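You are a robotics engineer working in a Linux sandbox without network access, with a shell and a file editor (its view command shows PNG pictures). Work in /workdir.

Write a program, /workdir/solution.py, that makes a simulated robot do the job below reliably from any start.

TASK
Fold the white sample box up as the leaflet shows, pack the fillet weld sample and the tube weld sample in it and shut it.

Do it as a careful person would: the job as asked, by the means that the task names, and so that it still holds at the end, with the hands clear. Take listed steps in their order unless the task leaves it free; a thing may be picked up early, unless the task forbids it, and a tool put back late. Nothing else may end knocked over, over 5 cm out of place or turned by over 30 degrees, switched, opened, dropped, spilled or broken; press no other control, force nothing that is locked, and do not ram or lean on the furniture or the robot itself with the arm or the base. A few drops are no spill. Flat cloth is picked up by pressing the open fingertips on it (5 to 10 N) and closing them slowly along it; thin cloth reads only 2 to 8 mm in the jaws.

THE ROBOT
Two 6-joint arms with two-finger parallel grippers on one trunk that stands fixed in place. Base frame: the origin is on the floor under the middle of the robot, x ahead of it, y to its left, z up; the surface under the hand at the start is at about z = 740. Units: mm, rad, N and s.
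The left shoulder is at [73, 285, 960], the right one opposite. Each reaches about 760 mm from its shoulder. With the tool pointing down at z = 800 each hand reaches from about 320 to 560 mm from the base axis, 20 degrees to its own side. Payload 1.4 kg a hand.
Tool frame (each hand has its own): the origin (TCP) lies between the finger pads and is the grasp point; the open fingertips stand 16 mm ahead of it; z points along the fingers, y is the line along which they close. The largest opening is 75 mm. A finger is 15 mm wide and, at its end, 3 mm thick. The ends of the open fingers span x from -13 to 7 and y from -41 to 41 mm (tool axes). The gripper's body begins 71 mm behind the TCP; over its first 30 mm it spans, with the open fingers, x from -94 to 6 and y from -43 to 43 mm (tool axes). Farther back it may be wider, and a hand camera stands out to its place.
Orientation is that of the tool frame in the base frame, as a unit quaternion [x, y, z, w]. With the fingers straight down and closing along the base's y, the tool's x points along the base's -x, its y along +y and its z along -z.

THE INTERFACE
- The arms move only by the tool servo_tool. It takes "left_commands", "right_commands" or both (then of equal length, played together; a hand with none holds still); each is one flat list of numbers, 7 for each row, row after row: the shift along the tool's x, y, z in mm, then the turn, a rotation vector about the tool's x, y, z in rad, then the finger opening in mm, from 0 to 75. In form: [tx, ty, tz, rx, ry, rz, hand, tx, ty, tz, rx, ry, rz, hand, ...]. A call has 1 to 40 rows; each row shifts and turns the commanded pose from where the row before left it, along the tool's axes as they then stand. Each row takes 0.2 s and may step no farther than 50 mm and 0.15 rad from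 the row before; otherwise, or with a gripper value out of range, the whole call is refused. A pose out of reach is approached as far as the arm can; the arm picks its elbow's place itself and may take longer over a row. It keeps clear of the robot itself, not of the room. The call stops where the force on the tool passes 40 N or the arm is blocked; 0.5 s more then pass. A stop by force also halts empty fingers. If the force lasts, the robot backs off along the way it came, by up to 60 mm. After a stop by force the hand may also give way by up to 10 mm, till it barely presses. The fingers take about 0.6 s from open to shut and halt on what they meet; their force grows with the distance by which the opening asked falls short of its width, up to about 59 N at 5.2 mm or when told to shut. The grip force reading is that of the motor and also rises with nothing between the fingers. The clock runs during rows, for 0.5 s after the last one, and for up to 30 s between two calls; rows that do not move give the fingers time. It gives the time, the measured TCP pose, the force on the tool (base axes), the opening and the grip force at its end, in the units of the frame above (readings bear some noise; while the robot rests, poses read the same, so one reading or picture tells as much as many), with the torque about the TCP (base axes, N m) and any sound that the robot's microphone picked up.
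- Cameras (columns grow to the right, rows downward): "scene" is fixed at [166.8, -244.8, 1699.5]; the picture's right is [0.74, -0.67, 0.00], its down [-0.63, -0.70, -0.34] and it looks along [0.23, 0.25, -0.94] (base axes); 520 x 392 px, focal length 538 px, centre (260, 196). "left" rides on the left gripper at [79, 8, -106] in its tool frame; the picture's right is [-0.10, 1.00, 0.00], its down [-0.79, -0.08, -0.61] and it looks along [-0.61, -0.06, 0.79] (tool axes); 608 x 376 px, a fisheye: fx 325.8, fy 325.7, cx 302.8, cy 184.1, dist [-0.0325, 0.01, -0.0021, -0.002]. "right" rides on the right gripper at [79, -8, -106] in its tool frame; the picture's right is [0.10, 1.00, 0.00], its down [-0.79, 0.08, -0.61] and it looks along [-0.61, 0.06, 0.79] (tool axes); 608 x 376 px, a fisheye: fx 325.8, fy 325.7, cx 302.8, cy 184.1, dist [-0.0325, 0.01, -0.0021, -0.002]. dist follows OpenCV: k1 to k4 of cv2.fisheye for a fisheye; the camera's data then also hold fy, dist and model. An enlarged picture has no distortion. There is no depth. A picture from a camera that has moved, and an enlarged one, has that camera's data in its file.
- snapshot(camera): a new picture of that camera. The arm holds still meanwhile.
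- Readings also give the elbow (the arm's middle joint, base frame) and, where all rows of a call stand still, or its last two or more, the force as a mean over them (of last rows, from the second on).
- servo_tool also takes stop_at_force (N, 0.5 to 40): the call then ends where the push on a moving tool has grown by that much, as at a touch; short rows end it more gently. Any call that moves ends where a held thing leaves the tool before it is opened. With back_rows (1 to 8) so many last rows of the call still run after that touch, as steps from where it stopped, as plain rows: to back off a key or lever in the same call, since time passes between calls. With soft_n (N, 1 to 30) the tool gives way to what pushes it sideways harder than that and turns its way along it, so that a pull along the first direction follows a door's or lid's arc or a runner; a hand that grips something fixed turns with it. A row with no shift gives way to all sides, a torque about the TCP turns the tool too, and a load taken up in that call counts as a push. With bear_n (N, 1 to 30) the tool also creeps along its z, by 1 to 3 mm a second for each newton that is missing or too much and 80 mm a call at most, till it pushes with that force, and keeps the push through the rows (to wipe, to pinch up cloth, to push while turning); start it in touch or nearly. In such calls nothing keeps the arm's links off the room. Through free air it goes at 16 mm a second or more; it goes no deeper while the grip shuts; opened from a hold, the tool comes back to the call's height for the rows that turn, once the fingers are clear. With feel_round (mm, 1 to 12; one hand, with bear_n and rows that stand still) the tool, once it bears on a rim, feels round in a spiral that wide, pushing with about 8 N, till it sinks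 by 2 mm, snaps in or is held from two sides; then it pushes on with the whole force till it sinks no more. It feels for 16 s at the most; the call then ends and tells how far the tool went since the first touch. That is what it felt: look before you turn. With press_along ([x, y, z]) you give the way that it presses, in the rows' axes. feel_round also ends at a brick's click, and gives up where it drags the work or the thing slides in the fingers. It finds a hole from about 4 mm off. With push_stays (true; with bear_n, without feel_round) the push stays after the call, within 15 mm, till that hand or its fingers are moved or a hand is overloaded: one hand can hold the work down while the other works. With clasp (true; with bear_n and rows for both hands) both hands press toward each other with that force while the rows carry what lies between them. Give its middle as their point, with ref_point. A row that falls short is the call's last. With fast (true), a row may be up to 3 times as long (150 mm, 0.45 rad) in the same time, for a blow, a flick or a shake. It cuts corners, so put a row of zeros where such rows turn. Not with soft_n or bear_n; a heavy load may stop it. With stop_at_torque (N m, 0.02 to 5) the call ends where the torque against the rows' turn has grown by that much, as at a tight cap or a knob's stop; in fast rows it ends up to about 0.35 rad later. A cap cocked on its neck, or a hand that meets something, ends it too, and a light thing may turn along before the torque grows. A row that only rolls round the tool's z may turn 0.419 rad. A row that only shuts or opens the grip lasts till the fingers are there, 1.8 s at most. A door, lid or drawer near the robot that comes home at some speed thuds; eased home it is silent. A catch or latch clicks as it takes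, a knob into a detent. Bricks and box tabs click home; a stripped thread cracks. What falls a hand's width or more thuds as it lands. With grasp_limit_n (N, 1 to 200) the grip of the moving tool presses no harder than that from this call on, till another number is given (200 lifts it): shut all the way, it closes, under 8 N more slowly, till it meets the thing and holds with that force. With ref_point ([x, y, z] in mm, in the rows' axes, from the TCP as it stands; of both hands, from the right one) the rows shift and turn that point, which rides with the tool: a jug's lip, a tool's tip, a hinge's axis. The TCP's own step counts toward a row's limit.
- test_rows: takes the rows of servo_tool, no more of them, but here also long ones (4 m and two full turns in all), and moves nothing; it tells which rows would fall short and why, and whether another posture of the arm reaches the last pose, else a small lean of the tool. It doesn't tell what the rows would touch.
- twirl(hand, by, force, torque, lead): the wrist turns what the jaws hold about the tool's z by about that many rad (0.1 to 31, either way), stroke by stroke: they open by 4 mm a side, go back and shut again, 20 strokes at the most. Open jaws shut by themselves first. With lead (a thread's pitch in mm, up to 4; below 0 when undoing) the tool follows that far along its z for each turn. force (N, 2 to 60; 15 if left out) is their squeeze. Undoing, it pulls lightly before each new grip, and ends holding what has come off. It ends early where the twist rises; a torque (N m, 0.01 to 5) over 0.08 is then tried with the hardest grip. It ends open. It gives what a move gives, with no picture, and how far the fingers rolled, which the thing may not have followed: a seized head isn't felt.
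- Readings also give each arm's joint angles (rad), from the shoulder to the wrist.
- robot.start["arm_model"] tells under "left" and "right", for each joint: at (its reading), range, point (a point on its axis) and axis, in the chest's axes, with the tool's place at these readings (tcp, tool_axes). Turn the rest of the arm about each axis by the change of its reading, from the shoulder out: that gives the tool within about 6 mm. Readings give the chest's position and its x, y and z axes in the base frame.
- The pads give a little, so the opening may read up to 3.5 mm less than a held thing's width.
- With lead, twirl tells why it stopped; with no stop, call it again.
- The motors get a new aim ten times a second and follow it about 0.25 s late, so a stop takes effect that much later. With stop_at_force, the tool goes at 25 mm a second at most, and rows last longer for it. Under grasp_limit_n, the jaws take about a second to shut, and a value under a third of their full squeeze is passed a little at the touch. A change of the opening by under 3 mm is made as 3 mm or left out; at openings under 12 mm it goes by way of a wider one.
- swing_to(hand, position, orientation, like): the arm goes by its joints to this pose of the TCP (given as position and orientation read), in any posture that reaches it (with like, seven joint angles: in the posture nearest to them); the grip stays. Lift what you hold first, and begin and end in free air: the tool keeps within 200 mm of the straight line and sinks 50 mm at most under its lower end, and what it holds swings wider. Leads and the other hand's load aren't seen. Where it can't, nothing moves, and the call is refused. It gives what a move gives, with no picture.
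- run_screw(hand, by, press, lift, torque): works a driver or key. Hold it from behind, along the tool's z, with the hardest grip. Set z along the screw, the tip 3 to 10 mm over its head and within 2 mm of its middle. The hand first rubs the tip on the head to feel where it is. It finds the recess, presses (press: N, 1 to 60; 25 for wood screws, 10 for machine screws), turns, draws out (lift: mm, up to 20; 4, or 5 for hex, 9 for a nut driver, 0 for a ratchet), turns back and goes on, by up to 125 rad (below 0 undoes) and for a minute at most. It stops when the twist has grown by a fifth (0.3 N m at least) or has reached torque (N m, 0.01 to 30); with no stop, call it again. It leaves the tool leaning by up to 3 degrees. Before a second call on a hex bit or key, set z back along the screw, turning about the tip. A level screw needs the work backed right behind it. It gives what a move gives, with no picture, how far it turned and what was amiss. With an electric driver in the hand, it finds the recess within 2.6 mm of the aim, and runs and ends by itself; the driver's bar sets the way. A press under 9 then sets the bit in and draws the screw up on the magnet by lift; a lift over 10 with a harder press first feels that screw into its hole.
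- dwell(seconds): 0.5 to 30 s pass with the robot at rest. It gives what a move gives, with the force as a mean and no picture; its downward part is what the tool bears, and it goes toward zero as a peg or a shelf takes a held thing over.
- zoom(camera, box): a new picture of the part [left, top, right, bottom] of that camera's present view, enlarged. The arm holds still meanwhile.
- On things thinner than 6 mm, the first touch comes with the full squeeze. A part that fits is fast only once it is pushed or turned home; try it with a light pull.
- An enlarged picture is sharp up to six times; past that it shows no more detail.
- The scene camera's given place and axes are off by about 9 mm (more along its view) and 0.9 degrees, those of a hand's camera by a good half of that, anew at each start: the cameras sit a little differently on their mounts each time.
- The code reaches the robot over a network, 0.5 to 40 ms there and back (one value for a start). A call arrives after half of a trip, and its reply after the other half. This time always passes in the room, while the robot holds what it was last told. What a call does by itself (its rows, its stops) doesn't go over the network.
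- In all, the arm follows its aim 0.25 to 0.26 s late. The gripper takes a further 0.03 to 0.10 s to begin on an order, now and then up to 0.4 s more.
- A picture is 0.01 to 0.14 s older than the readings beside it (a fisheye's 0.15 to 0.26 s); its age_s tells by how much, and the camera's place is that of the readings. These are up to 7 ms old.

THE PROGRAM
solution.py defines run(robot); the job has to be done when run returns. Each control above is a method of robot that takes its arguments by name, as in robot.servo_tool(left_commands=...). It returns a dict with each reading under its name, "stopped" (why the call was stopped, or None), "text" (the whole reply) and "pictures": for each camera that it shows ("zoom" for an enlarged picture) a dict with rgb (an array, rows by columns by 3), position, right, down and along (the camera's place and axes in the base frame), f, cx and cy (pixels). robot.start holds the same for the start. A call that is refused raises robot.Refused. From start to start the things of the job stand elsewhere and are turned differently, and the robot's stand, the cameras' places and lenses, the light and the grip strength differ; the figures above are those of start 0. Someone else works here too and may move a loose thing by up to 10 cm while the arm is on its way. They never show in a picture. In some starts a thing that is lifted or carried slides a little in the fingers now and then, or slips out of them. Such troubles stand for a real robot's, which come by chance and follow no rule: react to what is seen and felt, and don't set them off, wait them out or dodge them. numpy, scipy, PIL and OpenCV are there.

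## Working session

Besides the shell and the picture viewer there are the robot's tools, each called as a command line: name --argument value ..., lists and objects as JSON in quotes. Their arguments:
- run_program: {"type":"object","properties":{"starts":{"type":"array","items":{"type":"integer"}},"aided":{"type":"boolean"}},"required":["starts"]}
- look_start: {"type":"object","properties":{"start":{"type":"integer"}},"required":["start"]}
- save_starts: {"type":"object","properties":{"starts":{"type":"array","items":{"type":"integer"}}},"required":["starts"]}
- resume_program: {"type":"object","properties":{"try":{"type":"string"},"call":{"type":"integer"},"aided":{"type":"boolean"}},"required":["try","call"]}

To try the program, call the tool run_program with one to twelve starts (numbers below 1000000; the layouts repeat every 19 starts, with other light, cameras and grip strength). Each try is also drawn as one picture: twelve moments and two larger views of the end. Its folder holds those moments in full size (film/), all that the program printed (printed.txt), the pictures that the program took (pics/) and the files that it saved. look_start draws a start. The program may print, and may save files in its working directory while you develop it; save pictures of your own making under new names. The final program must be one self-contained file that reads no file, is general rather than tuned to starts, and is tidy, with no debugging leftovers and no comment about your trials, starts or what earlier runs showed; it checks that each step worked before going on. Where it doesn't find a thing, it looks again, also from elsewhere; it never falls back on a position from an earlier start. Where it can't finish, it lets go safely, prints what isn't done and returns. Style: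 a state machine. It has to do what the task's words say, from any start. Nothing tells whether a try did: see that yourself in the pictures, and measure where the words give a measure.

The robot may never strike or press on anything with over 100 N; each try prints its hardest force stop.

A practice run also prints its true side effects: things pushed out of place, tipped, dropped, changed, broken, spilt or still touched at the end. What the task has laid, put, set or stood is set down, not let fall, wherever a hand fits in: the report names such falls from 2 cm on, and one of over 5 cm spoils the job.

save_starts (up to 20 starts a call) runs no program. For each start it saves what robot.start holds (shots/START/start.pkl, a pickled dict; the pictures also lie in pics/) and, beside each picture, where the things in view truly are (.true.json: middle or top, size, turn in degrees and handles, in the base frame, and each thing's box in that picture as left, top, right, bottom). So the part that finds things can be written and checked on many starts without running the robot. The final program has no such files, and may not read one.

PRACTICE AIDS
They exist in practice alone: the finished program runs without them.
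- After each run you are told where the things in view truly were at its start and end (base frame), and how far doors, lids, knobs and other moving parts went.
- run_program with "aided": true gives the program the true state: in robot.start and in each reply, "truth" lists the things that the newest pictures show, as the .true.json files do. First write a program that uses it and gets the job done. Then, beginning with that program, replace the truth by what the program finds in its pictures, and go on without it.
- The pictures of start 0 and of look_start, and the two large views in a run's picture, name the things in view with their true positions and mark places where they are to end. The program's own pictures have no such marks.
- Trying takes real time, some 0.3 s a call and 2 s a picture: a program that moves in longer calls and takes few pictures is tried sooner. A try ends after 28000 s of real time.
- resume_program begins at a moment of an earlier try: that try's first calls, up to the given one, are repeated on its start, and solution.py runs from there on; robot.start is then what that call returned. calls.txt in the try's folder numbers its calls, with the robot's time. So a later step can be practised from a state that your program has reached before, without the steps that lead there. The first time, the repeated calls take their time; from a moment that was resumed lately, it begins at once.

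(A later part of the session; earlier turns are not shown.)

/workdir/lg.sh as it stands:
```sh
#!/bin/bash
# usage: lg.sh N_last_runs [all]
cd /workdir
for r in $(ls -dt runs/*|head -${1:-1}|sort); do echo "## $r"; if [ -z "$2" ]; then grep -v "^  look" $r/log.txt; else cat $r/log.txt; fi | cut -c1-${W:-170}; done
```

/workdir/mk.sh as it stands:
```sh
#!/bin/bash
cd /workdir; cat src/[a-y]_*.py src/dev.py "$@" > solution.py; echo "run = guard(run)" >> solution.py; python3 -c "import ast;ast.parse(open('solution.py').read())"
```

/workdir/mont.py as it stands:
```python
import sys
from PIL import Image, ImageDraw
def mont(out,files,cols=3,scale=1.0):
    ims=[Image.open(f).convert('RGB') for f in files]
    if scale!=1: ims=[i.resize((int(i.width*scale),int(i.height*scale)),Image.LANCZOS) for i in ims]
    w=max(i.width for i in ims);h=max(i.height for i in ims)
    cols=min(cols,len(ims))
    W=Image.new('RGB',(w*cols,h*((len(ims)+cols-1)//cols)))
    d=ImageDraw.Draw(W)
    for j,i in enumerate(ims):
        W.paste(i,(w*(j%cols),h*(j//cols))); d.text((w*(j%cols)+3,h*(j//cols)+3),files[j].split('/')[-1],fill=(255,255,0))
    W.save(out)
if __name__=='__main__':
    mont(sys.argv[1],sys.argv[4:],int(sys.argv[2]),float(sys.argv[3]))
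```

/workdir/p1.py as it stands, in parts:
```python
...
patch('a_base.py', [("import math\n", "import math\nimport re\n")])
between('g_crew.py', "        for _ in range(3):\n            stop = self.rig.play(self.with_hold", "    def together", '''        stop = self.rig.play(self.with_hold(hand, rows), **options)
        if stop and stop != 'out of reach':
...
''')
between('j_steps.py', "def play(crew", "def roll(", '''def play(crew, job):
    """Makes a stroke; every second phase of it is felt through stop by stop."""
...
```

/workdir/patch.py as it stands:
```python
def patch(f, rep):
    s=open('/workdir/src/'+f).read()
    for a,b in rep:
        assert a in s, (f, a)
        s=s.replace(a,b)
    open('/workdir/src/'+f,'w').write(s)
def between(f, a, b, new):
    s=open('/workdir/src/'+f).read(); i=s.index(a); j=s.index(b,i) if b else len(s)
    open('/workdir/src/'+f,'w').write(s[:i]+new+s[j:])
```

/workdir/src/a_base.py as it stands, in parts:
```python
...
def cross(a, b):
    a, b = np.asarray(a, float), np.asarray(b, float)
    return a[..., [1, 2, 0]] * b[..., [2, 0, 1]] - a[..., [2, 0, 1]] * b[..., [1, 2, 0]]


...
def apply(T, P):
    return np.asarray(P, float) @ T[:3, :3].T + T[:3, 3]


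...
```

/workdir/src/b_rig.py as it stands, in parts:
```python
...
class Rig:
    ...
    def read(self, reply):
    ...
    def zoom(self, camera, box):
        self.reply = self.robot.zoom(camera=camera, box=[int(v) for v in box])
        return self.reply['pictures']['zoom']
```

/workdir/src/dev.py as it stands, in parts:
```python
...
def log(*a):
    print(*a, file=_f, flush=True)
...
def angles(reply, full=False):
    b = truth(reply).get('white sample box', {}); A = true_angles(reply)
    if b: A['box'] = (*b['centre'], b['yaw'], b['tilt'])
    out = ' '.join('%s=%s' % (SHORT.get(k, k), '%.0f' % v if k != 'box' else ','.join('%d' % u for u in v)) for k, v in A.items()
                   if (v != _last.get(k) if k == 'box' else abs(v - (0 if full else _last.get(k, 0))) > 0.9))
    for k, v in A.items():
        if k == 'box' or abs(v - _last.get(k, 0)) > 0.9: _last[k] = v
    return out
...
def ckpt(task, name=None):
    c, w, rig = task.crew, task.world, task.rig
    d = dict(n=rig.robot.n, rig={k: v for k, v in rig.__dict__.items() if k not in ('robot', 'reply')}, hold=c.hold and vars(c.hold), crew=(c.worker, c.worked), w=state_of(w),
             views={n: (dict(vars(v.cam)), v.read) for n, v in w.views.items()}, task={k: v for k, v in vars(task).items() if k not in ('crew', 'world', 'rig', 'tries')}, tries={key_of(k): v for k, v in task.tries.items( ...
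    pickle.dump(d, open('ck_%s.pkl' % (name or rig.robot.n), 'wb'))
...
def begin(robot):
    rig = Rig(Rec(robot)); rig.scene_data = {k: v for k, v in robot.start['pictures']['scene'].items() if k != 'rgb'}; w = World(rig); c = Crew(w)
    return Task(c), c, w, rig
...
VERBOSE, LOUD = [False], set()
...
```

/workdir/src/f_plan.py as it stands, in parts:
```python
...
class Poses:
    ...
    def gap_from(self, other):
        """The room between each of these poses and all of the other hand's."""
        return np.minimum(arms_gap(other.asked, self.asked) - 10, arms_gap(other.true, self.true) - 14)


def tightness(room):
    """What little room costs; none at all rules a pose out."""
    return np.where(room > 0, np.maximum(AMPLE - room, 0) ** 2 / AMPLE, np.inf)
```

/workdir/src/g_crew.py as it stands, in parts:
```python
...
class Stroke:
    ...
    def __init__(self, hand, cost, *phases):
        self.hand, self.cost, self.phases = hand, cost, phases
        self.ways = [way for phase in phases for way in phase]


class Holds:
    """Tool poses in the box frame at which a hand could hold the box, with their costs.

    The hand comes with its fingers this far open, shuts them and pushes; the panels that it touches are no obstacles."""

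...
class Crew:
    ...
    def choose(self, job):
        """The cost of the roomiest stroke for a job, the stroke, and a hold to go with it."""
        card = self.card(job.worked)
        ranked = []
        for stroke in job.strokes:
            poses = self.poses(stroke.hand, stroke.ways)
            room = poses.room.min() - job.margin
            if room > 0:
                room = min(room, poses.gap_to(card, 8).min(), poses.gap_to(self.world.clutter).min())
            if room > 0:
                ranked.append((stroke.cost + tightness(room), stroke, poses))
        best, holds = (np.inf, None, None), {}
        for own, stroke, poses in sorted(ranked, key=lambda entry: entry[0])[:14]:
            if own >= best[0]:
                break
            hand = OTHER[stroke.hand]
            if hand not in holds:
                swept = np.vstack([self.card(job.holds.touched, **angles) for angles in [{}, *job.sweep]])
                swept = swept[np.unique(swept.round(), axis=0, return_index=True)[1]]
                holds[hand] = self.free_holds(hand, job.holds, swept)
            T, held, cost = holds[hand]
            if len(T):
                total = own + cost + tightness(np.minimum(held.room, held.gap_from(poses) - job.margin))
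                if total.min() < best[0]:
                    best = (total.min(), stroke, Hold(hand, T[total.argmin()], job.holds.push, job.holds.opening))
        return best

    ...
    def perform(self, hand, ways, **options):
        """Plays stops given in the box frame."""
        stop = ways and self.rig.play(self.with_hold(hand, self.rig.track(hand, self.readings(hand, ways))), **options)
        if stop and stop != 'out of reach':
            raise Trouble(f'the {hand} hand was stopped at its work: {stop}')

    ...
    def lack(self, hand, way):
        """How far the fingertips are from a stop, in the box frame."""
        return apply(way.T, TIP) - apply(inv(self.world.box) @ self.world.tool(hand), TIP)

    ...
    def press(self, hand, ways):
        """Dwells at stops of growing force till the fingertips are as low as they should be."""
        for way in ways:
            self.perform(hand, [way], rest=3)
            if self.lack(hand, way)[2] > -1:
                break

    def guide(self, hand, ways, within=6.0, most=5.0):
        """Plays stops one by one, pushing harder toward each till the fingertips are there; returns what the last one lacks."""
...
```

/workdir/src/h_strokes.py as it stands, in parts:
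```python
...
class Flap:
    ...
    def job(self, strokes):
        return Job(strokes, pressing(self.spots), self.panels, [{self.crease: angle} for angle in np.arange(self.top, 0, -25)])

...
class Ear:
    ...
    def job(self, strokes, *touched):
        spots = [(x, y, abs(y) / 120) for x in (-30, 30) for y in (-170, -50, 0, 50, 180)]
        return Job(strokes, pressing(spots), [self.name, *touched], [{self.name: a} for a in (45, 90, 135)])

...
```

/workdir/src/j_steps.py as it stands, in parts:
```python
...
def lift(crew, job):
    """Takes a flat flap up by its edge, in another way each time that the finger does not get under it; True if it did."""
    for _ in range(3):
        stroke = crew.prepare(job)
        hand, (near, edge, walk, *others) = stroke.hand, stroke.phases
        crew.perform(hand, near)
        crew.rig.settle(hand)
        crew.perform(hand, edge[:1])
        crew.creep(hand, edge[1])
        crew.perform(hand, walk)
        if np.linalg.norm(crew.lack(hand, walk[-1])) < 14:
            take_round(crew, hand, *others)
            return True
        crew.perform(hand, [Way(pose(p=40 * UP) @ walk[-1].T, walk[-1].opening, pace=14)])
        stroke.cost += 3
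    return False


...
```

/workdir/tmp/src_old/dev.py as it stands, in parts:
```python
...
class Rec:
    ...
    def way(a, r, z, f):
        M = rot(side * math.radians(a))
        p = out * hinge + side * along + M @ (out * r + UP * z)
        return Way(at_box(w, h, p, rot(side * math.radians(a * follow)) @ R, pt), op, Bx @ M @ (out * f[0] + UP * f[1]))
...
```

resume_program --try "runs/070_start7" --call 56 --aided true

```text
start 7: the program ran to its end; ended at 94 s after 34 calls; force stops 0; side effects: sample box is still touched; sample box right side is still touched; picture: runs/072_start7/film.png
truly, at the start (base frame, mm): white sample box middle [388.0, 127.0, 741.0], turned -6.0 degrees; fillet weld sample middle [502.0, -119.0, 749.0], turned -79.0 degrees; white sample box inside top [388.0, 129.0, 743.0], turned -6.0 degrees; tube weld sample middle [623.0, -99.0, 751.0], turned 14.0 degrees; white sample box left back ear middle [294.0, 244.0, 741.0], turned to 0.0 degrees (shut 90.0, open 0.0); white sample box back wall middle [399.0, 237.0, 741.0], turned to -0.0 degrees (shut 90.0, open 0.0); white sample box left side middle [283.0, 137.0, 741.0], turned to -0.0 degrees (shut 90.0, open 0.0); white sample box left front ear middle [272.0, 30.0, 741.0], turned to -0.0 degrees (shut 90.0, open 0.0); white sample box left lid wing middle [316.0, 355.0, 741.0], turned to 0.0 degrees (shut 90.0, open 0.0); white sample box lid middle [410.0, 342.0, 741.0], turned to 0.0 degrees (shut 90.0, open 0.0); white sample box inner wall middle [371.0, -47.0, 741.0], turned to -0.0 degrees (shut 90.0, open 0.0); white sample box wall top middle [374.0, -16.0, 741.0], turned to -0.0 degrees (shut 90.0, open 0.0); white sample box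 right back ear middle [504.0, 223.0, 741.0], turned to 0.0 degrees (shut 90.0, open 0.0); white sample box front wall middle [377.0, 17.0, 741.0], turned to -0.0 degrees (shut 90.0, open 0.0); white sample box right side middle [493.0, 116.0, 741.0], turned to -0.0 degrees (shut 90.0, open 0.0); white sample box right lid wing middle [504.0, 336.0, 741.0], turned to 0.0 degrees (shut 90.0, open 0.0)
truly, at the end (base frame, mm): white sample box middle [388.0, 127.0, 742.0], turned -5.0 degrees; white sample box inside top [388.0, 129.0, 743.0], turned -5.0 degrees; tube weld sample middle [623.0, -99.0, 751.0], turned 14.0 degrees; white sample box right side middle [492.0, 117.0, 748.0], turned to 12.9 degrees (shut 90.0, open 0.0); white sample box front wall middle [377.0, 17.0, 742.0], turned to 0.0 degrees (shut 90.0, open 0.0); white sample box right back ear middle [502.0, 224.0, 748.0], turned to 0.0 degrees (shut 90.0, open 0.0); white sample box left front ear middle [272.0, 30.0, 742.0], turned to 0.0 degrees (shut 90.0, open 0.0); white sample box left side middle [283.0, 137.0, 741.0], turned to 0.0 degrees (shut 90.0, open 0.0); white sample box wall top middle [374.0, -15.0, 742.0], turned to -0.0 degrees (shut 90.0, open 0.0); white sample box inner wall middle [371.0, -47.0, 742.0], turned to -0.0 degrees (shut 90.0, open 0.0); white sample box back wall middle [398.0, 237.0, 742.0], turned to -0.0 degrees (shut 90.0, open 0.0); white sample box right front ear middle [482.0, 10.0, 748.0], turned to 0.0 degrees (shut 90.0, open 0.0); white sample box left back ear middle [293.0, 244.0, 742.0], turned to 0.0 degrees (shut 90.0, open 0.0); white sample box right lid wing middle [503.0, 337.0, 742.0], turned to -0.0 degrees (shut 90.0, open 0.0); white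 sample box lid middle [408.0, 342.0, 742.0], turned to -0.0 degrees (shut 90.0, open 0.0); white sample box left lid wing middle [315.0, 355.0, 742.0], turned to 0.0 degrees (shut 90.0, open 0.0)
truly, parts that move: white sample box left back ear turns from 90 (shut) to 0 (open) degrees: 0 at the start, 0 to 0 on the way, 0 at the end; white sample box back wall turns from 90 (shut) to 0 (open) degrees: -0 at the start, -0 to -0 on the way, -0 at the end; white sample box left side turns from 90 (shut) to 0 (open) degrees: -0 at the start, -0 to -0 on the way, 0 at the end; white sample box left front ear turns from 90 (shut) to 0 (open) degrees: -0 at the start, -0 to -0 on the way, 0 at the end; white sample box left lid wing turns from 90 (shut) to 0 (open) degrees: 0 at the start, 0 to 0 on the way, 0 at the end; white sample box lid turns from 90 (shut) to 0 (open) degrees: 0 at the start, 0 to 0 on the way, -0 at the end; white sample box inner wall turns from 90 (shut) to 0 (open) degrees: -0 at the start, -0 to -0 on the way, -0 at the end; white sample box wall top turns from 90 (shut) to 0 (open) degrees: -0 at the start, -0 to -0 on the way, -0 at the end
```

```bash
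cd /workdir; ./lg.sh 1 all; cat last.sh
```

```text
## runs/072_start7
  look 61 r 0.71/185 err [-1  7  1] 
  look 66 l 0.70/160 err [0 7 1] 
 job 67 l z[ -2   0 -10] x[ -2 -10   0] hold [-35 -60] z[  3   0 -10] 
q [10.4 69.3 40.  79.  81.1 83. ]
near l tip [140.9  32.6   8.1] w 32 miss [-1 -1 -1] felt [0 0 0] | box=388,127,741,-6,0
      want [140.1  31.9   6.7] push [0. 0. 0.]
down l tip [141.4  33.    1.8] w 32 miss [-1 -1 -2] felt [ 0  0 -3] | 
      want [140.2  31.9   0. ] push [ 0.  0. -1.]
edge l tip [133.9  32.2   2.9] w 32 miss [ 4  0 -3] felt [-3  0 -1] | 
      want [134.7  31.9   0. ] push [-3.   0.  -0.7]
walk0 l tip [133.7  33.1   2.2] w 32 miss [ 1 -1 -2] felt [-2  0 -3] | 
      want [134.7  31.9   0. ] push [-2.5  0.  -2.5]
walk1 l tip [133.3  32.6   2.1] w 32 miss [ 0 -1 -2] felt [-4  0 -3] | 
      want [133.7  31.9   0. ] push [-4.  0. -2.]
walk2 l tip [132.4  32.6   4.1] w 32 miss [ 1 -1 -1] felt [-4  0  0] | S+=3
      want [133.6  31.9   3.3] push [-4.5  0.   0. ]
walk3 l tip [132.7  32.1   8. ] w 32 miss [ 1  0 -1] felt [-4  0  2] | S+=8
      want [133.4  31.7   6.6] push [-4.5  0.   2. ]
walk4 l tip [130.6  32.3   8.1] w 32 miss [ 2 -1 -2] felt [-4  0  2] | 
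      want [132.6  31.7   6.6] push [-4.5  0.   2. ]
walk5 l tip [129.   32.7  13.2] w 32 miss [ 2 -1 -2] felt [-4  0  2] | S+=13 box=388,127,742,-5,0
      want [130.7  31.7  10.8] push [-4.2  0.   2.4]
#!/bin/bash
# usage: last.sh [grep pattern for pics] [cols] [scale] [n last]
cd /workdir; R=$(ls -d runs/*|tail -1); cat $R/log.txt | cut -c1-${W:-260}; tail -5 $R/printed.txt
[ -n "$1" ] && python3 mont.py tmp/a.png ${2:-3} ${3:-0.85} $(ls $R/pics/*.png | grep -E "$1" | tail -${4:-9})
```

```bash
cd /workdir; ls runs/072_start7/pics | tail -14; python3 - <<'EOF'
import glob, cv2, numpy as np
fs = sorted(glob.glob('/workdir/runs/072_start7/pics/*_left.png'))[-9:]
ims=[cv2.resize(cv2.imread(f)[130:330,180:440],None,fx=1.6,fy=1.6) for f in fs[1:]]
z=cv2.resize(cv2.imread(sorted(glob.glob('/workdir/runs/072_start7/pics/*zoom.png'))[-1]),(416,320))
ims.append(z)
cv2.imwrite('tmp/a.png',np.vstack([np.hstack(ims[i:i+3]) for i in (0,3,6)]))
EOF
```

```text
093_left.json
093_left.png
095_left.json
095_left.png
098_left.json
098_left.png
100_left.json
100_left.png
102_left.json
102_left.png
104_left.json
104_left.png
105_zoom.json
105_zoom.png
```

View /workdir/tmp/a.png

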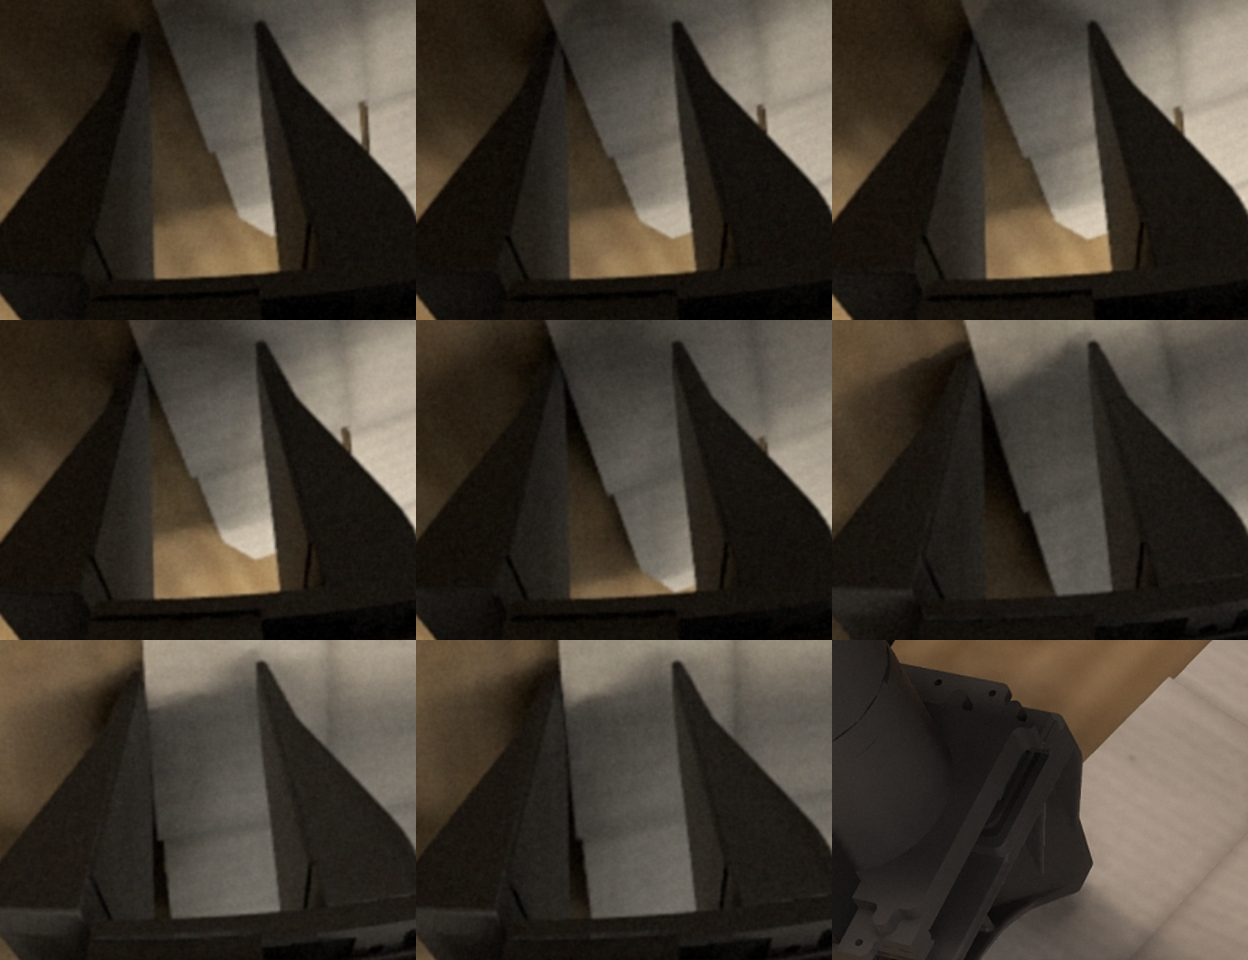

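```bash
cd /workdir; cat > p2.py <<'EOF'
from patch import *
patch('j_steps.py', [("""        crew.perform(hand, walk)
        if np""", """        for way in walk:
            crew.perform(hand, [way])
        if np""")])
patch('g_crew.py', [
("""        self.ways = [way for phase in phases for way in phase]
""", '''        self.ways = [way for phase in phases for way in phase]

    def twist(self, pivots):
        """The most that the stroke twists the box about each of these points (N mm)."""
        tips, pushes = np.array([apply(way.T, way.point) for way in self.ways]), np.array([way.push for way in self.ways])
        return np.abs(cross(tips - pivots[:, None], pushes)[..., 2]).max(1)
'''),
("total = own + cost + tightness(np.minimum(held.room, held.gap_from(poses) - job.margin))",
 "total = own + cost + (stroke.twist(T[:, :3, 3]) / 220) ** 2 + tightness(np.minimum(held.room, held.gap_from(poses) - job.margin))"),
])
s=open('src/dev.py').read()
s+='''
def pad(c, h, way):
    return '%s' % (-c.lack(h, way)).round().astype(int)
_take_round = take_round
def take_round(crew, hand, rise, up, press, back):
    a = angles(crew.rig.reply); crew.guide(hand, rise); b = angles(crew.rig.reply); l = pad(crew, hand, rise[-1]) if rise else ''
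    crew.perform(hand, up); n = crew.rig.robot.n; crew.press(hand, press)
    log('   under:', a, '| rise', l, b, '| top', pad(crew, hand, up[-1]), 'presses %d' % (crew.rig.robot.n - n) * bool(press), angles(crew.rig.reply)); crew.perform(hand, back)
'''
open('src/dev.py','w').write(s)
EOF
python3 p2.py; cat > exp19.py <<'EOF'


def run(robot):
    LOUD.update({'roll_front'})
    task, c, w, rig = begin(robot)
    why = task.run()
    ckpt(task, 'end')
    log('END t%d cpu%d' % (rig.robot.t, _time.process_time()), why, angles(rig.reply, True))
EOF
./mk.sh exp19.py
```

```text
(no output)
```

run_program --starts '[2,7,12]' --aided true

```text
start 2: the program ran to its end; ended at 974 s after 601 calls; force stops 0; side effects: sample box is still touched; picture: runs/073_start2/film.png
truly, at the start (base frame, mm): white sample box middle [417.0, 39.0, 741.0], turned 0.0 degrees; fillet weld sample middle [645.0, -259.0, 749.0], turned -50.0 degrees; white sample box inside top [417.0, 41.0, 743.0], turned 0.0 degrees; tube weld sample middle [253.0, -176.0, 751.0], turned 91.0 degrees; white sample box inner wall middle [416.0, -136.0, 741.0], turned to -0.0 degrees (shut 90.0, open 0.0); large ball finial middle [396.0, 520.0, 766.0], turned -90.0 degrees; white sample box wall top middle [416.0, -104.0, 741.0], turned to -0.0 degrees (shut 90.0, open 0.0); white sample box left front ear middle [311.0, -68.0, 741.0], turned to -0.0 degrees (shut 90.0, open 0.0); white sample box front wall middle [416.0, -71.0, 741.0], turned to -0.0 degrees (shut 90.0, open 0.0); white sample box lid flap middle [418.0, 356.0, 741.0], turned to 0.0 degrees (shut 90.0, open 0.0); white sample box left lid wing middle [323.0, 259.0, 741.0], turned to 0.0 degrees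 (shut 90.0, open 0.0); large ball finial middle [396.0, 590.0, 766.0], turned -90.0 degrees; small ball finial middle [466.0, 520.0, 760.0], turned -90.0 degrees; white sample box lid middle [418.0, 256.0, 741.0], turned to 0.0 degrees (shut 90.0, open 0.0); white sample box right front ear middle [522.0, -69.0, 741.0], turned to -0.0 degrees (shut 90.0, open 0.0); small ball finial middle [466.0, 590.0, 760.0], turned -90.0 degrees
truly, at the end (base frame, mm): white sample box middle [421.0, 104.0, 741.0], turned -18.0 degrees; fillet weld sample middle [645.0, -259.0, 749.0], turned -50.0 degrees; white sample box inside top [421.0, 105.0, 743.0], turned -18.0 degrees; tube weld sample middle [253.0, -176.0, 751.0], turned 91.0 degrees; white sample box left back ear middle [401.0, 192.0, 770.0], turned to 90.0 degrees (shut 90.0, open 0.0); white sample box left side middle [348.0, 127.0, 771.0], turned to 91.0 degrees (shut 90.0, open 0.0); white sample box back wall middle [455.0, 209.0, 741.0], turned to 0.0 degrees (shut 90.0, open 0.0); white sample box right back ear middle [490.0, 163.0, 770.0], turned to 90.3 degrees (shut 90.0, open 0.0); white sample box inner wall middle [391.0, 11.0, 811.0], turned to 58.8 degrees (shut 90.0, open 0.0); white sample box left front ear middle [352.0, 44.0, 770.0], turned to 89.9 degrees (shut 90.0, open 0.0); white sample box wall top middle [384.0, -10.0, 790.0], turned to 31.3 degrees (shut 90.0, open 0.0); white sample box right side middle [493.0, 80.0, 771.0], turned to 90.2 degrees (shut 90.0, open 0.0); white sample box front wall middle [390.0, 8.0, 764.0], turned to 50.4 degrees (shut 90.0, open 0.0); white sample box right front ear middle [441.0, 15.0, 770.0], turned to 89.8 degrees (shut 90.0, open 0.0);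 white sample box lid middle [488.0, 309.0, 742.0], turned to -0.0 degrees (shut 90.0, open 0.0); white sample box left lid wing middle [399.0, 342.0, 742.0], turned to 0.0 degrees (shut 90.0, open 0.0)
truly, parts that move: white sample box inner wall turns from 90 (shut) to 0 (open) degrees: -0 at the start, -0 to 99.3 on the way, 58.8 at the end; white sample box wall top turns from 90 (shut) to 0 (open) degrees: -0 at the start, -0.3 to 97.4 on the way, 31.3 at the end; white sample box left front ear turns from 90 (shut) to 0 (open) degrees: -0 at the start, -47 to 133.2 on the way, 89.9 at the end; white sample box front wall turns from 90 (shut) to 0 (open) degrees: -0 at the start, -0.7 to 90.5 on the way, 50.4 at the end; white sample box lid flap turns from 90 (shut) to 0 (open) degrees: 0 at the start, 0 to 0 on the way, 0 at the end; white sample box left lid wing turns from 90 (shut) to 0 (open) degrees: 0 at the start, 0 to 0 on the way, 0 at the end; white sample box lid turns from 90 (shut) to 0 (open) degrees: 0 at the start, 0 to 0.2 on the way, -0 at the end; white sample box right front ear turns from 90 (shut) to 0 (open) degrees: -0 at the start, -41.5 to 135.1 on the way, 89.8 at the end

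start 7: the program ran to its end; ended at 1131 s after 635 calls; force stops 0; side effects: none; picture: runs/073_start7/film.png
truly, at the start (base frame, mm): white sample box middle [388.0, 127.0, 741.0], turned -6.0 degrees; fillet weld sample middle [502.0, -119.0, 749.0], turned -79.0 degrees; white sample box inside top [388.0, 129.0, 743.0], turned -6.0 degrees; tube weld sample middle [623.0, -99.0, 751.0], turned 14.0 degrees; white sample box left back ear middle [294.0, 244.0, 741.0], turned to 0.0 degrees (shut 90.0, open 0.0); white sample box back wall middle [399.0, 237.0, 741.0], turned to -0.0 degrees (shut 90.0, open 0.0); white sample box left side middle [283.0, 137.0, 741.0], turned to -0.0 degrees (shut 90.0, open 0.0); white sample box left front ear middle [272.0, 30.0, 741.0], turned to -0.0 degrees (shut 90.0, open 0.0); white sample box left lid wing middle [316.0, 355.0, 741.0], turned to 0.0 degrees (shut 90.0, open 0.0); white sample box lid middle [410.0, 342.0, 741.0], turned to 0.0 degrees (shut 90.0, open 0.0); white sample box inner wall middle [371.0, -47.0, 741.0], turned to -0.0 degrees (shut 90.0, open 0.0); white sample box wall top middle [374.0, -16.0, 741.0], turned to -0.0 degrees (shut 90.0, open 0.0); white sample box right back ear middle [504.0, 223.0, 741.0], turned to 0.0 degrees (shut 90.0, open 0.0); white sample box front wall middle [377.0, 17.0, 741.0], turned to -0.0 degrees (shut 90.0, open 0.0); white sample box right side middle [493.0, 116.0, 741.0], turned to -0.0 degrees (shut 90.0, open 0.0); white sample box right lid wing middle [504.0, 336.0, 741.0], turned to 0.0 degrees (shut 90.0, open 0.0)
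truly, at the end (base frame, mm): white sample box middle [346.0, -106.0, 741.0], turned -16.0 degrees; white sample box inside top [346.0, -104.0, 743.0], turned -16.0 degrees; tube weld sample middle [374.0, -114.0, 754.0], turned 75.0 degrees; white sample box lid middle [348.0, -99.0, 796.0], turned to 94.5 degrees (shut 90.0, open 0.0); white sample box back wall middle [368.0, -26.0, 771.0], turned to 88.0 degrees (shut 90.0, open 0.0); white sample box right back ear middle [412.0, -43.0, 770.0], turned to 89.5 degrees (shut 90.0, open 0.0); white sample box left back ear middle [322.0, -17.0, 770.0], turned to 89.5 degrees (shut 90.0, open 0.0); white sample box right lid wing middle [416.0, -121.0, 774.0], turned to 90.1 degrees (shut 90.0, open 0.0); white sample box right side middle [419.0, -126.0, 771.0], turned to 90.8 degrees (shut 90.0, open 0.0); white sample box left lid wing middle [278.0, -82.0, 774.0], turned to 89.7 degrees (shut 90.0, open 0.0); white sample box left side middle [273.0, -85.0, 771.0], turned to 90.7 degrees (shut 90.0, open 0.0); white sample box wall top middle [325.0, -181.0, 800.0], turned to 81.7 degrees (shut 90.0, open 0.0); white sample box lid flap middle [327.0, -173.0, 769.0], turned to 85.3 degrees (shut 90.0, open 0.0); white sample box inner wall middle [326.0, -177.0, 772.0], turned to 97.6 degrees (shut 90.0, open 0.0); white sample box front wall middle [324.0, -184.0, 771.0], turned to 89.6 degrees (shut 90.0, open 0.0); white sample box left front ear middle [280.0, -168.0, 770.0], turned to 89.6 degrees (shut 90.0, open 0.0)
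truly, parts that move: white sample box left back ear turns from 90 (shut) to 0 (open) degrees: 0 at the start, -39.7 to 129 on the way, 89.5 at the end; white sample box back wall turns from 90 (shut) to 0 (open) degrees: -0 at the start, -0.5 to 90.4 on the way, 88 at the end; white sample box left side turns from 90 (shut) to 0 (open) degrees: -0 at the start, -0 to 151.8 on the way, 90.7 at the end; white sample box left front ear turns from 90 (shut) to 0 (open) degrees: -0 at the start, -47.9 to 140.6 on the way, 89.6 at the end; white sample box left lid wing turns from 90 (shut) to 0 (open) degrees: 0 at the start, 0 to 172 on the way, 89.7 at the end; white sample box lid turns from 90 (shut) to 0 (open) degrees: 0 at the start, 0 to 94.5 on the way, 94.5 at the end; white sample box inner wall turns from 90 (shut) to 0 (open) degrees: -0 at the start, -0 to 97.7 on the way, 97.6 at the end; white sample box wall top turns from 90 (shut) to 0 (open) degrees: -0 at the start, -0.4 to 84.1 on the way, 81.7 at the end

start 12: the program ran to its end; ended at 1204 s after 701 calls; force stops 0; side effects: none; picture: runs/073_start12/film.png
truly, at the start (base frame, mm): white sample box middle [295.0, 54.0, 741.0], turned 19.0 degrees; fillet weld sample middle [500.0, -217.0, 749.0], turned 67.0 degrees; white sample box inside top [294.0, 56.0, 743.0], turned 19.0 degrees; tube weld sample middle [545.0, -108.0, 751.0], turned -10.0 degrees; white sample box back wall middle [259.0, 159.0, 741.0], turned to -0.0 degrees (shut 90.0, open 0.0); white sample box right side middle [395.0, 89.0, 741.0], turned to -0.0 degrees (shut 90.0, open 0.0); white sample box right back ear middle [359.0, 191.0, 741.0], turned to 0.0 degrees (shut 90.0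, open 0.0); white sample box inner wall middle [353.0, -111.0, 741.0], turned to -0.0 degrees (shut 90.0, open 0.0); white sample box wall top middle [342.0, -81.0, 741.0], turned to -0.0 degrees (shut 90.0, open 0.0); white sample box front wall middle [331.0, -50.0, 741.0], turned to -0.0 degrees (shut 90.0, open 0.0); white sample box left side middle [195.0, 20.0, 741.0], turned to -0.0 degrees (shut 90.0, open 0.0); white sample box left back ear middle [160.0, 121.0, 741.0], turned to 0.0 degrees (shut 90.0, open 0.0); white sample box left front ear middle [231.0, -82.0, 741.0], turned to -0.0 degrees (shut 90.0, open 0.0); white sample box right front ear middle [430.0, -12.0, 741.0], turned to -0.0 degrees (shut 90.0, open 0.0); white sample box lid middle [224.0, 259.0, 741.0], turned to -0.0 degrees (shut 90.0, open 0.0); white sample box right lid wing middle [312.0, 293.0, 741.0], turned to 0.0 degrees (shut 90.0, open 0.0)
truly, at the end (base frame, mm): white sample box middle [414.0, -107.0, 741.0], turned -1.0 degrees; fillet weld sample middle [370.0, -127.0, 752.0], turned 90.0 degrees; white sample box inside top [414.0, -105.0, 743.0], turned -1.0 degrees; tube weld sample middle [446.0, -130.0, 754.0], turned 74.0 degrees; white sample box wall top middle [412.0, -186.0, 800.0], turned to 88.1 degrees (shut 90.0, open 0.0); white sample box front wall middle [412.0, -189.0, 771.0], turned to 89.5 degrees (shut 90.0, open 0.0); white sample box inner wall middle [412.0, -182.0, 771.0], turned to 91.2 degrees (shut 90.0, open 0.0); white sample box left front ear middle [365.0, -185.0, 771.0], turned to 89.6 degrees (shut 90.0, open 0.0); white sample box left side middle [337.0, -106.0, 771.0], turned to 89.0 degrees (shut 90.0, open 0.0); white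 sample box right side middle [490.0, -108.0, 771.0], turned to 89.0 degrees (shut 90.0, open 0.0); white sample box left back ear middle [366.0, -35.0, 771.0], turned to 103.3 degrees (shut 90.0, open 0.0); white sample box right back ear middle [463.0, -36.0, 771.0], turned to 103.3 degrees (shut 90.0, open 0.0); white sample box back wall middle [415.0, 3.0, 746.0], turned to 8.0 degrees (shut 90.0, open 0.0); white sample box left lid wing middle [344.0, 50.0, 831.0], turned to 90.6 degrees (shut 90.0, open 0.0); white sample box lid flap middle [417.0, 84.0, 902.0], turned to 74.5 degrees (shut 90.0, open 0.0); white sample box right lid wing middle [488.0, 47.0, 831.0], turned to 90.3 degrees (shut 90.0, open 0.0)
truly, parts that move: white sample box back wall turns from 90 (shut) to 0 (open) degrees: -0 at the start, -1.9 to 8 on the way, 8 at the end; white sample box right side turns from 90 (shut) to 0 (open) degrees: -0 at the start, -0 to 160.5 on the way, 89 at the end; white sample box right back ear turns from 90 (shut) to 0 (open) degrees: 0 at the start, -75.9 to 172 on the way, 103.3 at the end; white sample box inner wall turns from 90 (shut) to 0 (open) degrees: -0 at the start, -0 to 109.2 on the way, 91.2 at the end; white sample box wall top turns from 90 (shut) to 0 (open) degrees: -0 at the start, -0.2 to 91.6 on the way, 88.1 at the end; white sample box front wall turns from 90 (shut) to 0 (open) degrees: -0 at the start, -2.4 to 90.5 on the way, 89.5 at the end; white sample box left side turns from 90 (shut) to 0 (open) degrees: -0 at the start, -0 to 159 on the way, 89 at the end; white sample box left back ear turns from 90 (shut) to 0 (open) degrees: 0 at the start, -70.9 to 172 on the way, 103.3 at the end
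```

```bash
cd /workdir; grep -v '^  look' runs/073_start7/log.txt | grep -v '^   \.' | cut -c1-150
```

```text
STATE 0 t0 cpu0 survey
STATE 35 t33 cpu4 fold_side side+
 job 44 l z[ -2   0 -10] x[ -2 -10   0] hold [-35 -60] z[  3   2 -10] 
   under: S+=12 box=388,127,742,-6,0 | rise [3 1 3] S+=50 box=387,128,741,-5,0 | top [-8  2 -1] presses 4 S+=152 be+=-40 fe+=-49
  = S+=89 be+=-20 fe+=-24 | est S+=89 be+=-20 fe+=-25
STATE 69 t85 cpu9 fold_side side-
 SHUNT [400. 105. -30.]
  -> S+=88 box=399,101,742,-30,0
 job 93 l z[  2   0 -10] x[  2 -10   0] hold [  5 -30] z[  0   0 -10] 
   under: S-=11 box=399,101,741,-30,0 | rise [-3  1  5] S-=55 | top [-1  1  5] presses 4 S-=151 be-=-36 fe-=-45
  = S-=88 be-=-18 fe-=-22 | est S-=88 be-=-18 fe-=-23
STATE 118 t189 cpu37 turn_ear back ear+
 SHUNT [400.  70. -15.]
  -> box=397,68,742,-16,0
 job 142 l z[ -1   0 -10] x[3 9 0] hold [-30 -50] z[  2   3 -10] 
  = S+=85 be+=46 box=397,68,741,-16,0 | est S+=85 be+=48
STATE 145 t259 cpu57 fold_side side-
 job 157 l z[ 2 -3 -9] x[-1 -9  3] hold [  5 -30] z[  0   0 -10] 
   under:  | rise [-3  1 -4] S-=102 | top [-7  6 -1] presses 4 S-=152 be-=-40 fe-=-48
  = S-=90 be-=-20 fe-=-25 | est S-=90 be-=-20 fe-=-26
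STATE 173 t305 cpu62 squash_ear back ear+
 job 185 l z[  0   0 -10] x[  0 -10   0] hold [  30 -170] z[  0   0 -10] 
  = S+=83 be+=90 box=397,68,742,-16,0 | est S+=83 be+=91
STATE 189 t337 cpu64 turn_ear back ear-
 job 193 l z[  1   0 -10] x[ 3 -9  0] hold [  30 -170] z[  0   0 -10] 
  = S-=86 be-=55 | est S-=86 be-=55
STATE 196 t352 cpu66 squash_ear back ear-
 job 200 l z[  0   0 -10] x[ 0 10  0] hold [  30 -170] z[  0   0 -10] 
  = S-=85 be-=91 | est be-=92
STATE 204 t373 cpu68 turn_ear front ear+
 job 218 r z[ -2   2 -10] x[ 4 -9 -3] hold [ 30 180] z[  0   0 -10] 
  = S+=85 fe+=67 | est fe+=68
STATE 221 t410 cpu70 squash_ear front ear+
 job 225 r z[  0   2 -10] x[  0 -10  -2] hold [ 30 180] z[  0   0 -10] 
  = S+=83 fe+=90 | est fe+=93
STATE 229 t429 cpu72 turn_ear front ear-
 SHUNT [375.  70. -30.]
  -> box=374,65,742,-30,0
 job 249 r z[  1   0 -10] x[-4 -9  0] hold [-30 180] z[  0   0 -10] 
  = S-=86 fe-=47 | est fe+=90 fe-=48
STATE 252 t490 cpu86 squash_ear front ear-
 job 256 r z[  0   0 -10] x[  0 -10   0] hold [-30 180] z[  0   0 -10] 
  = fe-=91 | est S-=83 fe-=91
STATE 260 t509 cpu87 fold front
 job 272 r z[  0   2 -10] x[-10   2   0] hold [ 0 10] z[  0   0 -10] 
   under: S-=82 F=4 T=2 I=2 box=374,65,741,-30,0 | rise [-2 -1 -1] F=0 T=-0 I=0 | top [ 3 11  5]  
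  =  | est 
STATE 293 t556 cpu89 fold front
 job 297 r z[  0   2 -10] x[-10   2   0] hold [ 0 10] z[  0   0 -10] 
   under: F=4 T=2 I=2 | rise [-2 -4 -3] F=1 T=0 I=0 | top [2 9 4]  
  = box=374,65,742,-30,0 | est 
STATE 339 t615 cpu95 fold front
 job 348 r z[  0   2 -10] x[-10   2   0] hold [ 0 10] z[  0   0 -10] 
   under: F=4 T=2 I=3 box=374,65,741,-30,0 | rise [ 0 -1  3] F=38 T=12 I=10 | top [0 4 4]  F=74 T=8 I=7
  = F=28 T=1 I=1 | est F=28
STATE 366 t654 cpu97 nudge side-
 job 378 r z[  0   0 -10] x[-10   0   0] hold [-30 180] z[  0   0 -10] 
  = box=374,65,742,-30,0 | est 
STATE 380 t679 cpu99 roll_front
 job 392 r z[-4  0 -9] x[-9  0  4] hold [-35  15] z[  0  -3 -10] 
   !! call 401 servo_tool stopped in row 3 (right hand): the held thing left the tool; the commanded pose is now the measured one :: stopped in row 3 
   !! call 414 servo_tool None :: heard: click, click
  =  | est S+=90 S-=87 fe-=90 F=89 T=88 I=92
STATE 419 t756 cpu109 pack
STATE 449 t803 cpu114 pack
STATE 474 t838 cpu118 fold wing+
 SHUNT [375. -70.   0.]
  -> S-=91 be+=90 box=368,-68,741,-2,0
 job 495 l z[ -2   0 -10] x[ -2 -10   0] hold [-40 185] z[  3  -2 -10] 
   under: w+=12 box=368,-68,742,-2,0 | rise [ 3 -2  4] w+=55 | top [ 0  0 -2]  w+=172
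  = w+=91 | est S-=89 w+=91
STATE 515 t925 cpu139 fold wing-
 SHUNT [ 350. -105.  -15.]
  -> S+=91 box=345,-109,741,-16,0
 job 535 l z[  2   0 -10] x[  2 -10   0] hold [ 15 185] z[  0   3 -10] 
   under: w-=10 box=345,-109,742,-16,0 | rise [14  3  6] w-=79 box=345,-109,741,-16,0 | top [-2  2 -1]  w-=172
  = w-=90 | est w-=90
STATE 557 t1011 cpu164 fold flap
 job 569 l z[  0  -2 -10] x[-10   2   0] hold [-35 180] z[ -2   3 -10] 
   under: fl=13 box=345,-109,742,-16,0 | rise [2 2 4] fl=56 | top [  3 -11  -1]  fl=145
  = fl=74 | est fl=76
STATE 587 t1052 cpu165 raise_lid
 job 599 l z[ 0 -6 -8] x[-10   0   0] hold [  0 -78] z[ 0  5 -8] 
   under: L=3 box=345,-108,741,-16,0 | rise   | top [1 0 0]  L=5 box=346,-108,741,-16,0
  =  | est B=4 L=8
STATE 608 t1086 cpu167 shut_lid
 job 612 l z[ 0 -7 -7] x[-10   0   0] hold [  0 -78] z[ 0  5 -8] 
  = be+=90 be-=90 B=88 L=94 fl=85 box=346,-106,741,-16,0 | est B=86 L=91
END t1130 cpu169 None S+=91 S-=91 be+=90 be-=90 fe-=90 F=90 T=82 I=98 B=88 L=94 w+=90 w-=90 fl=85
```

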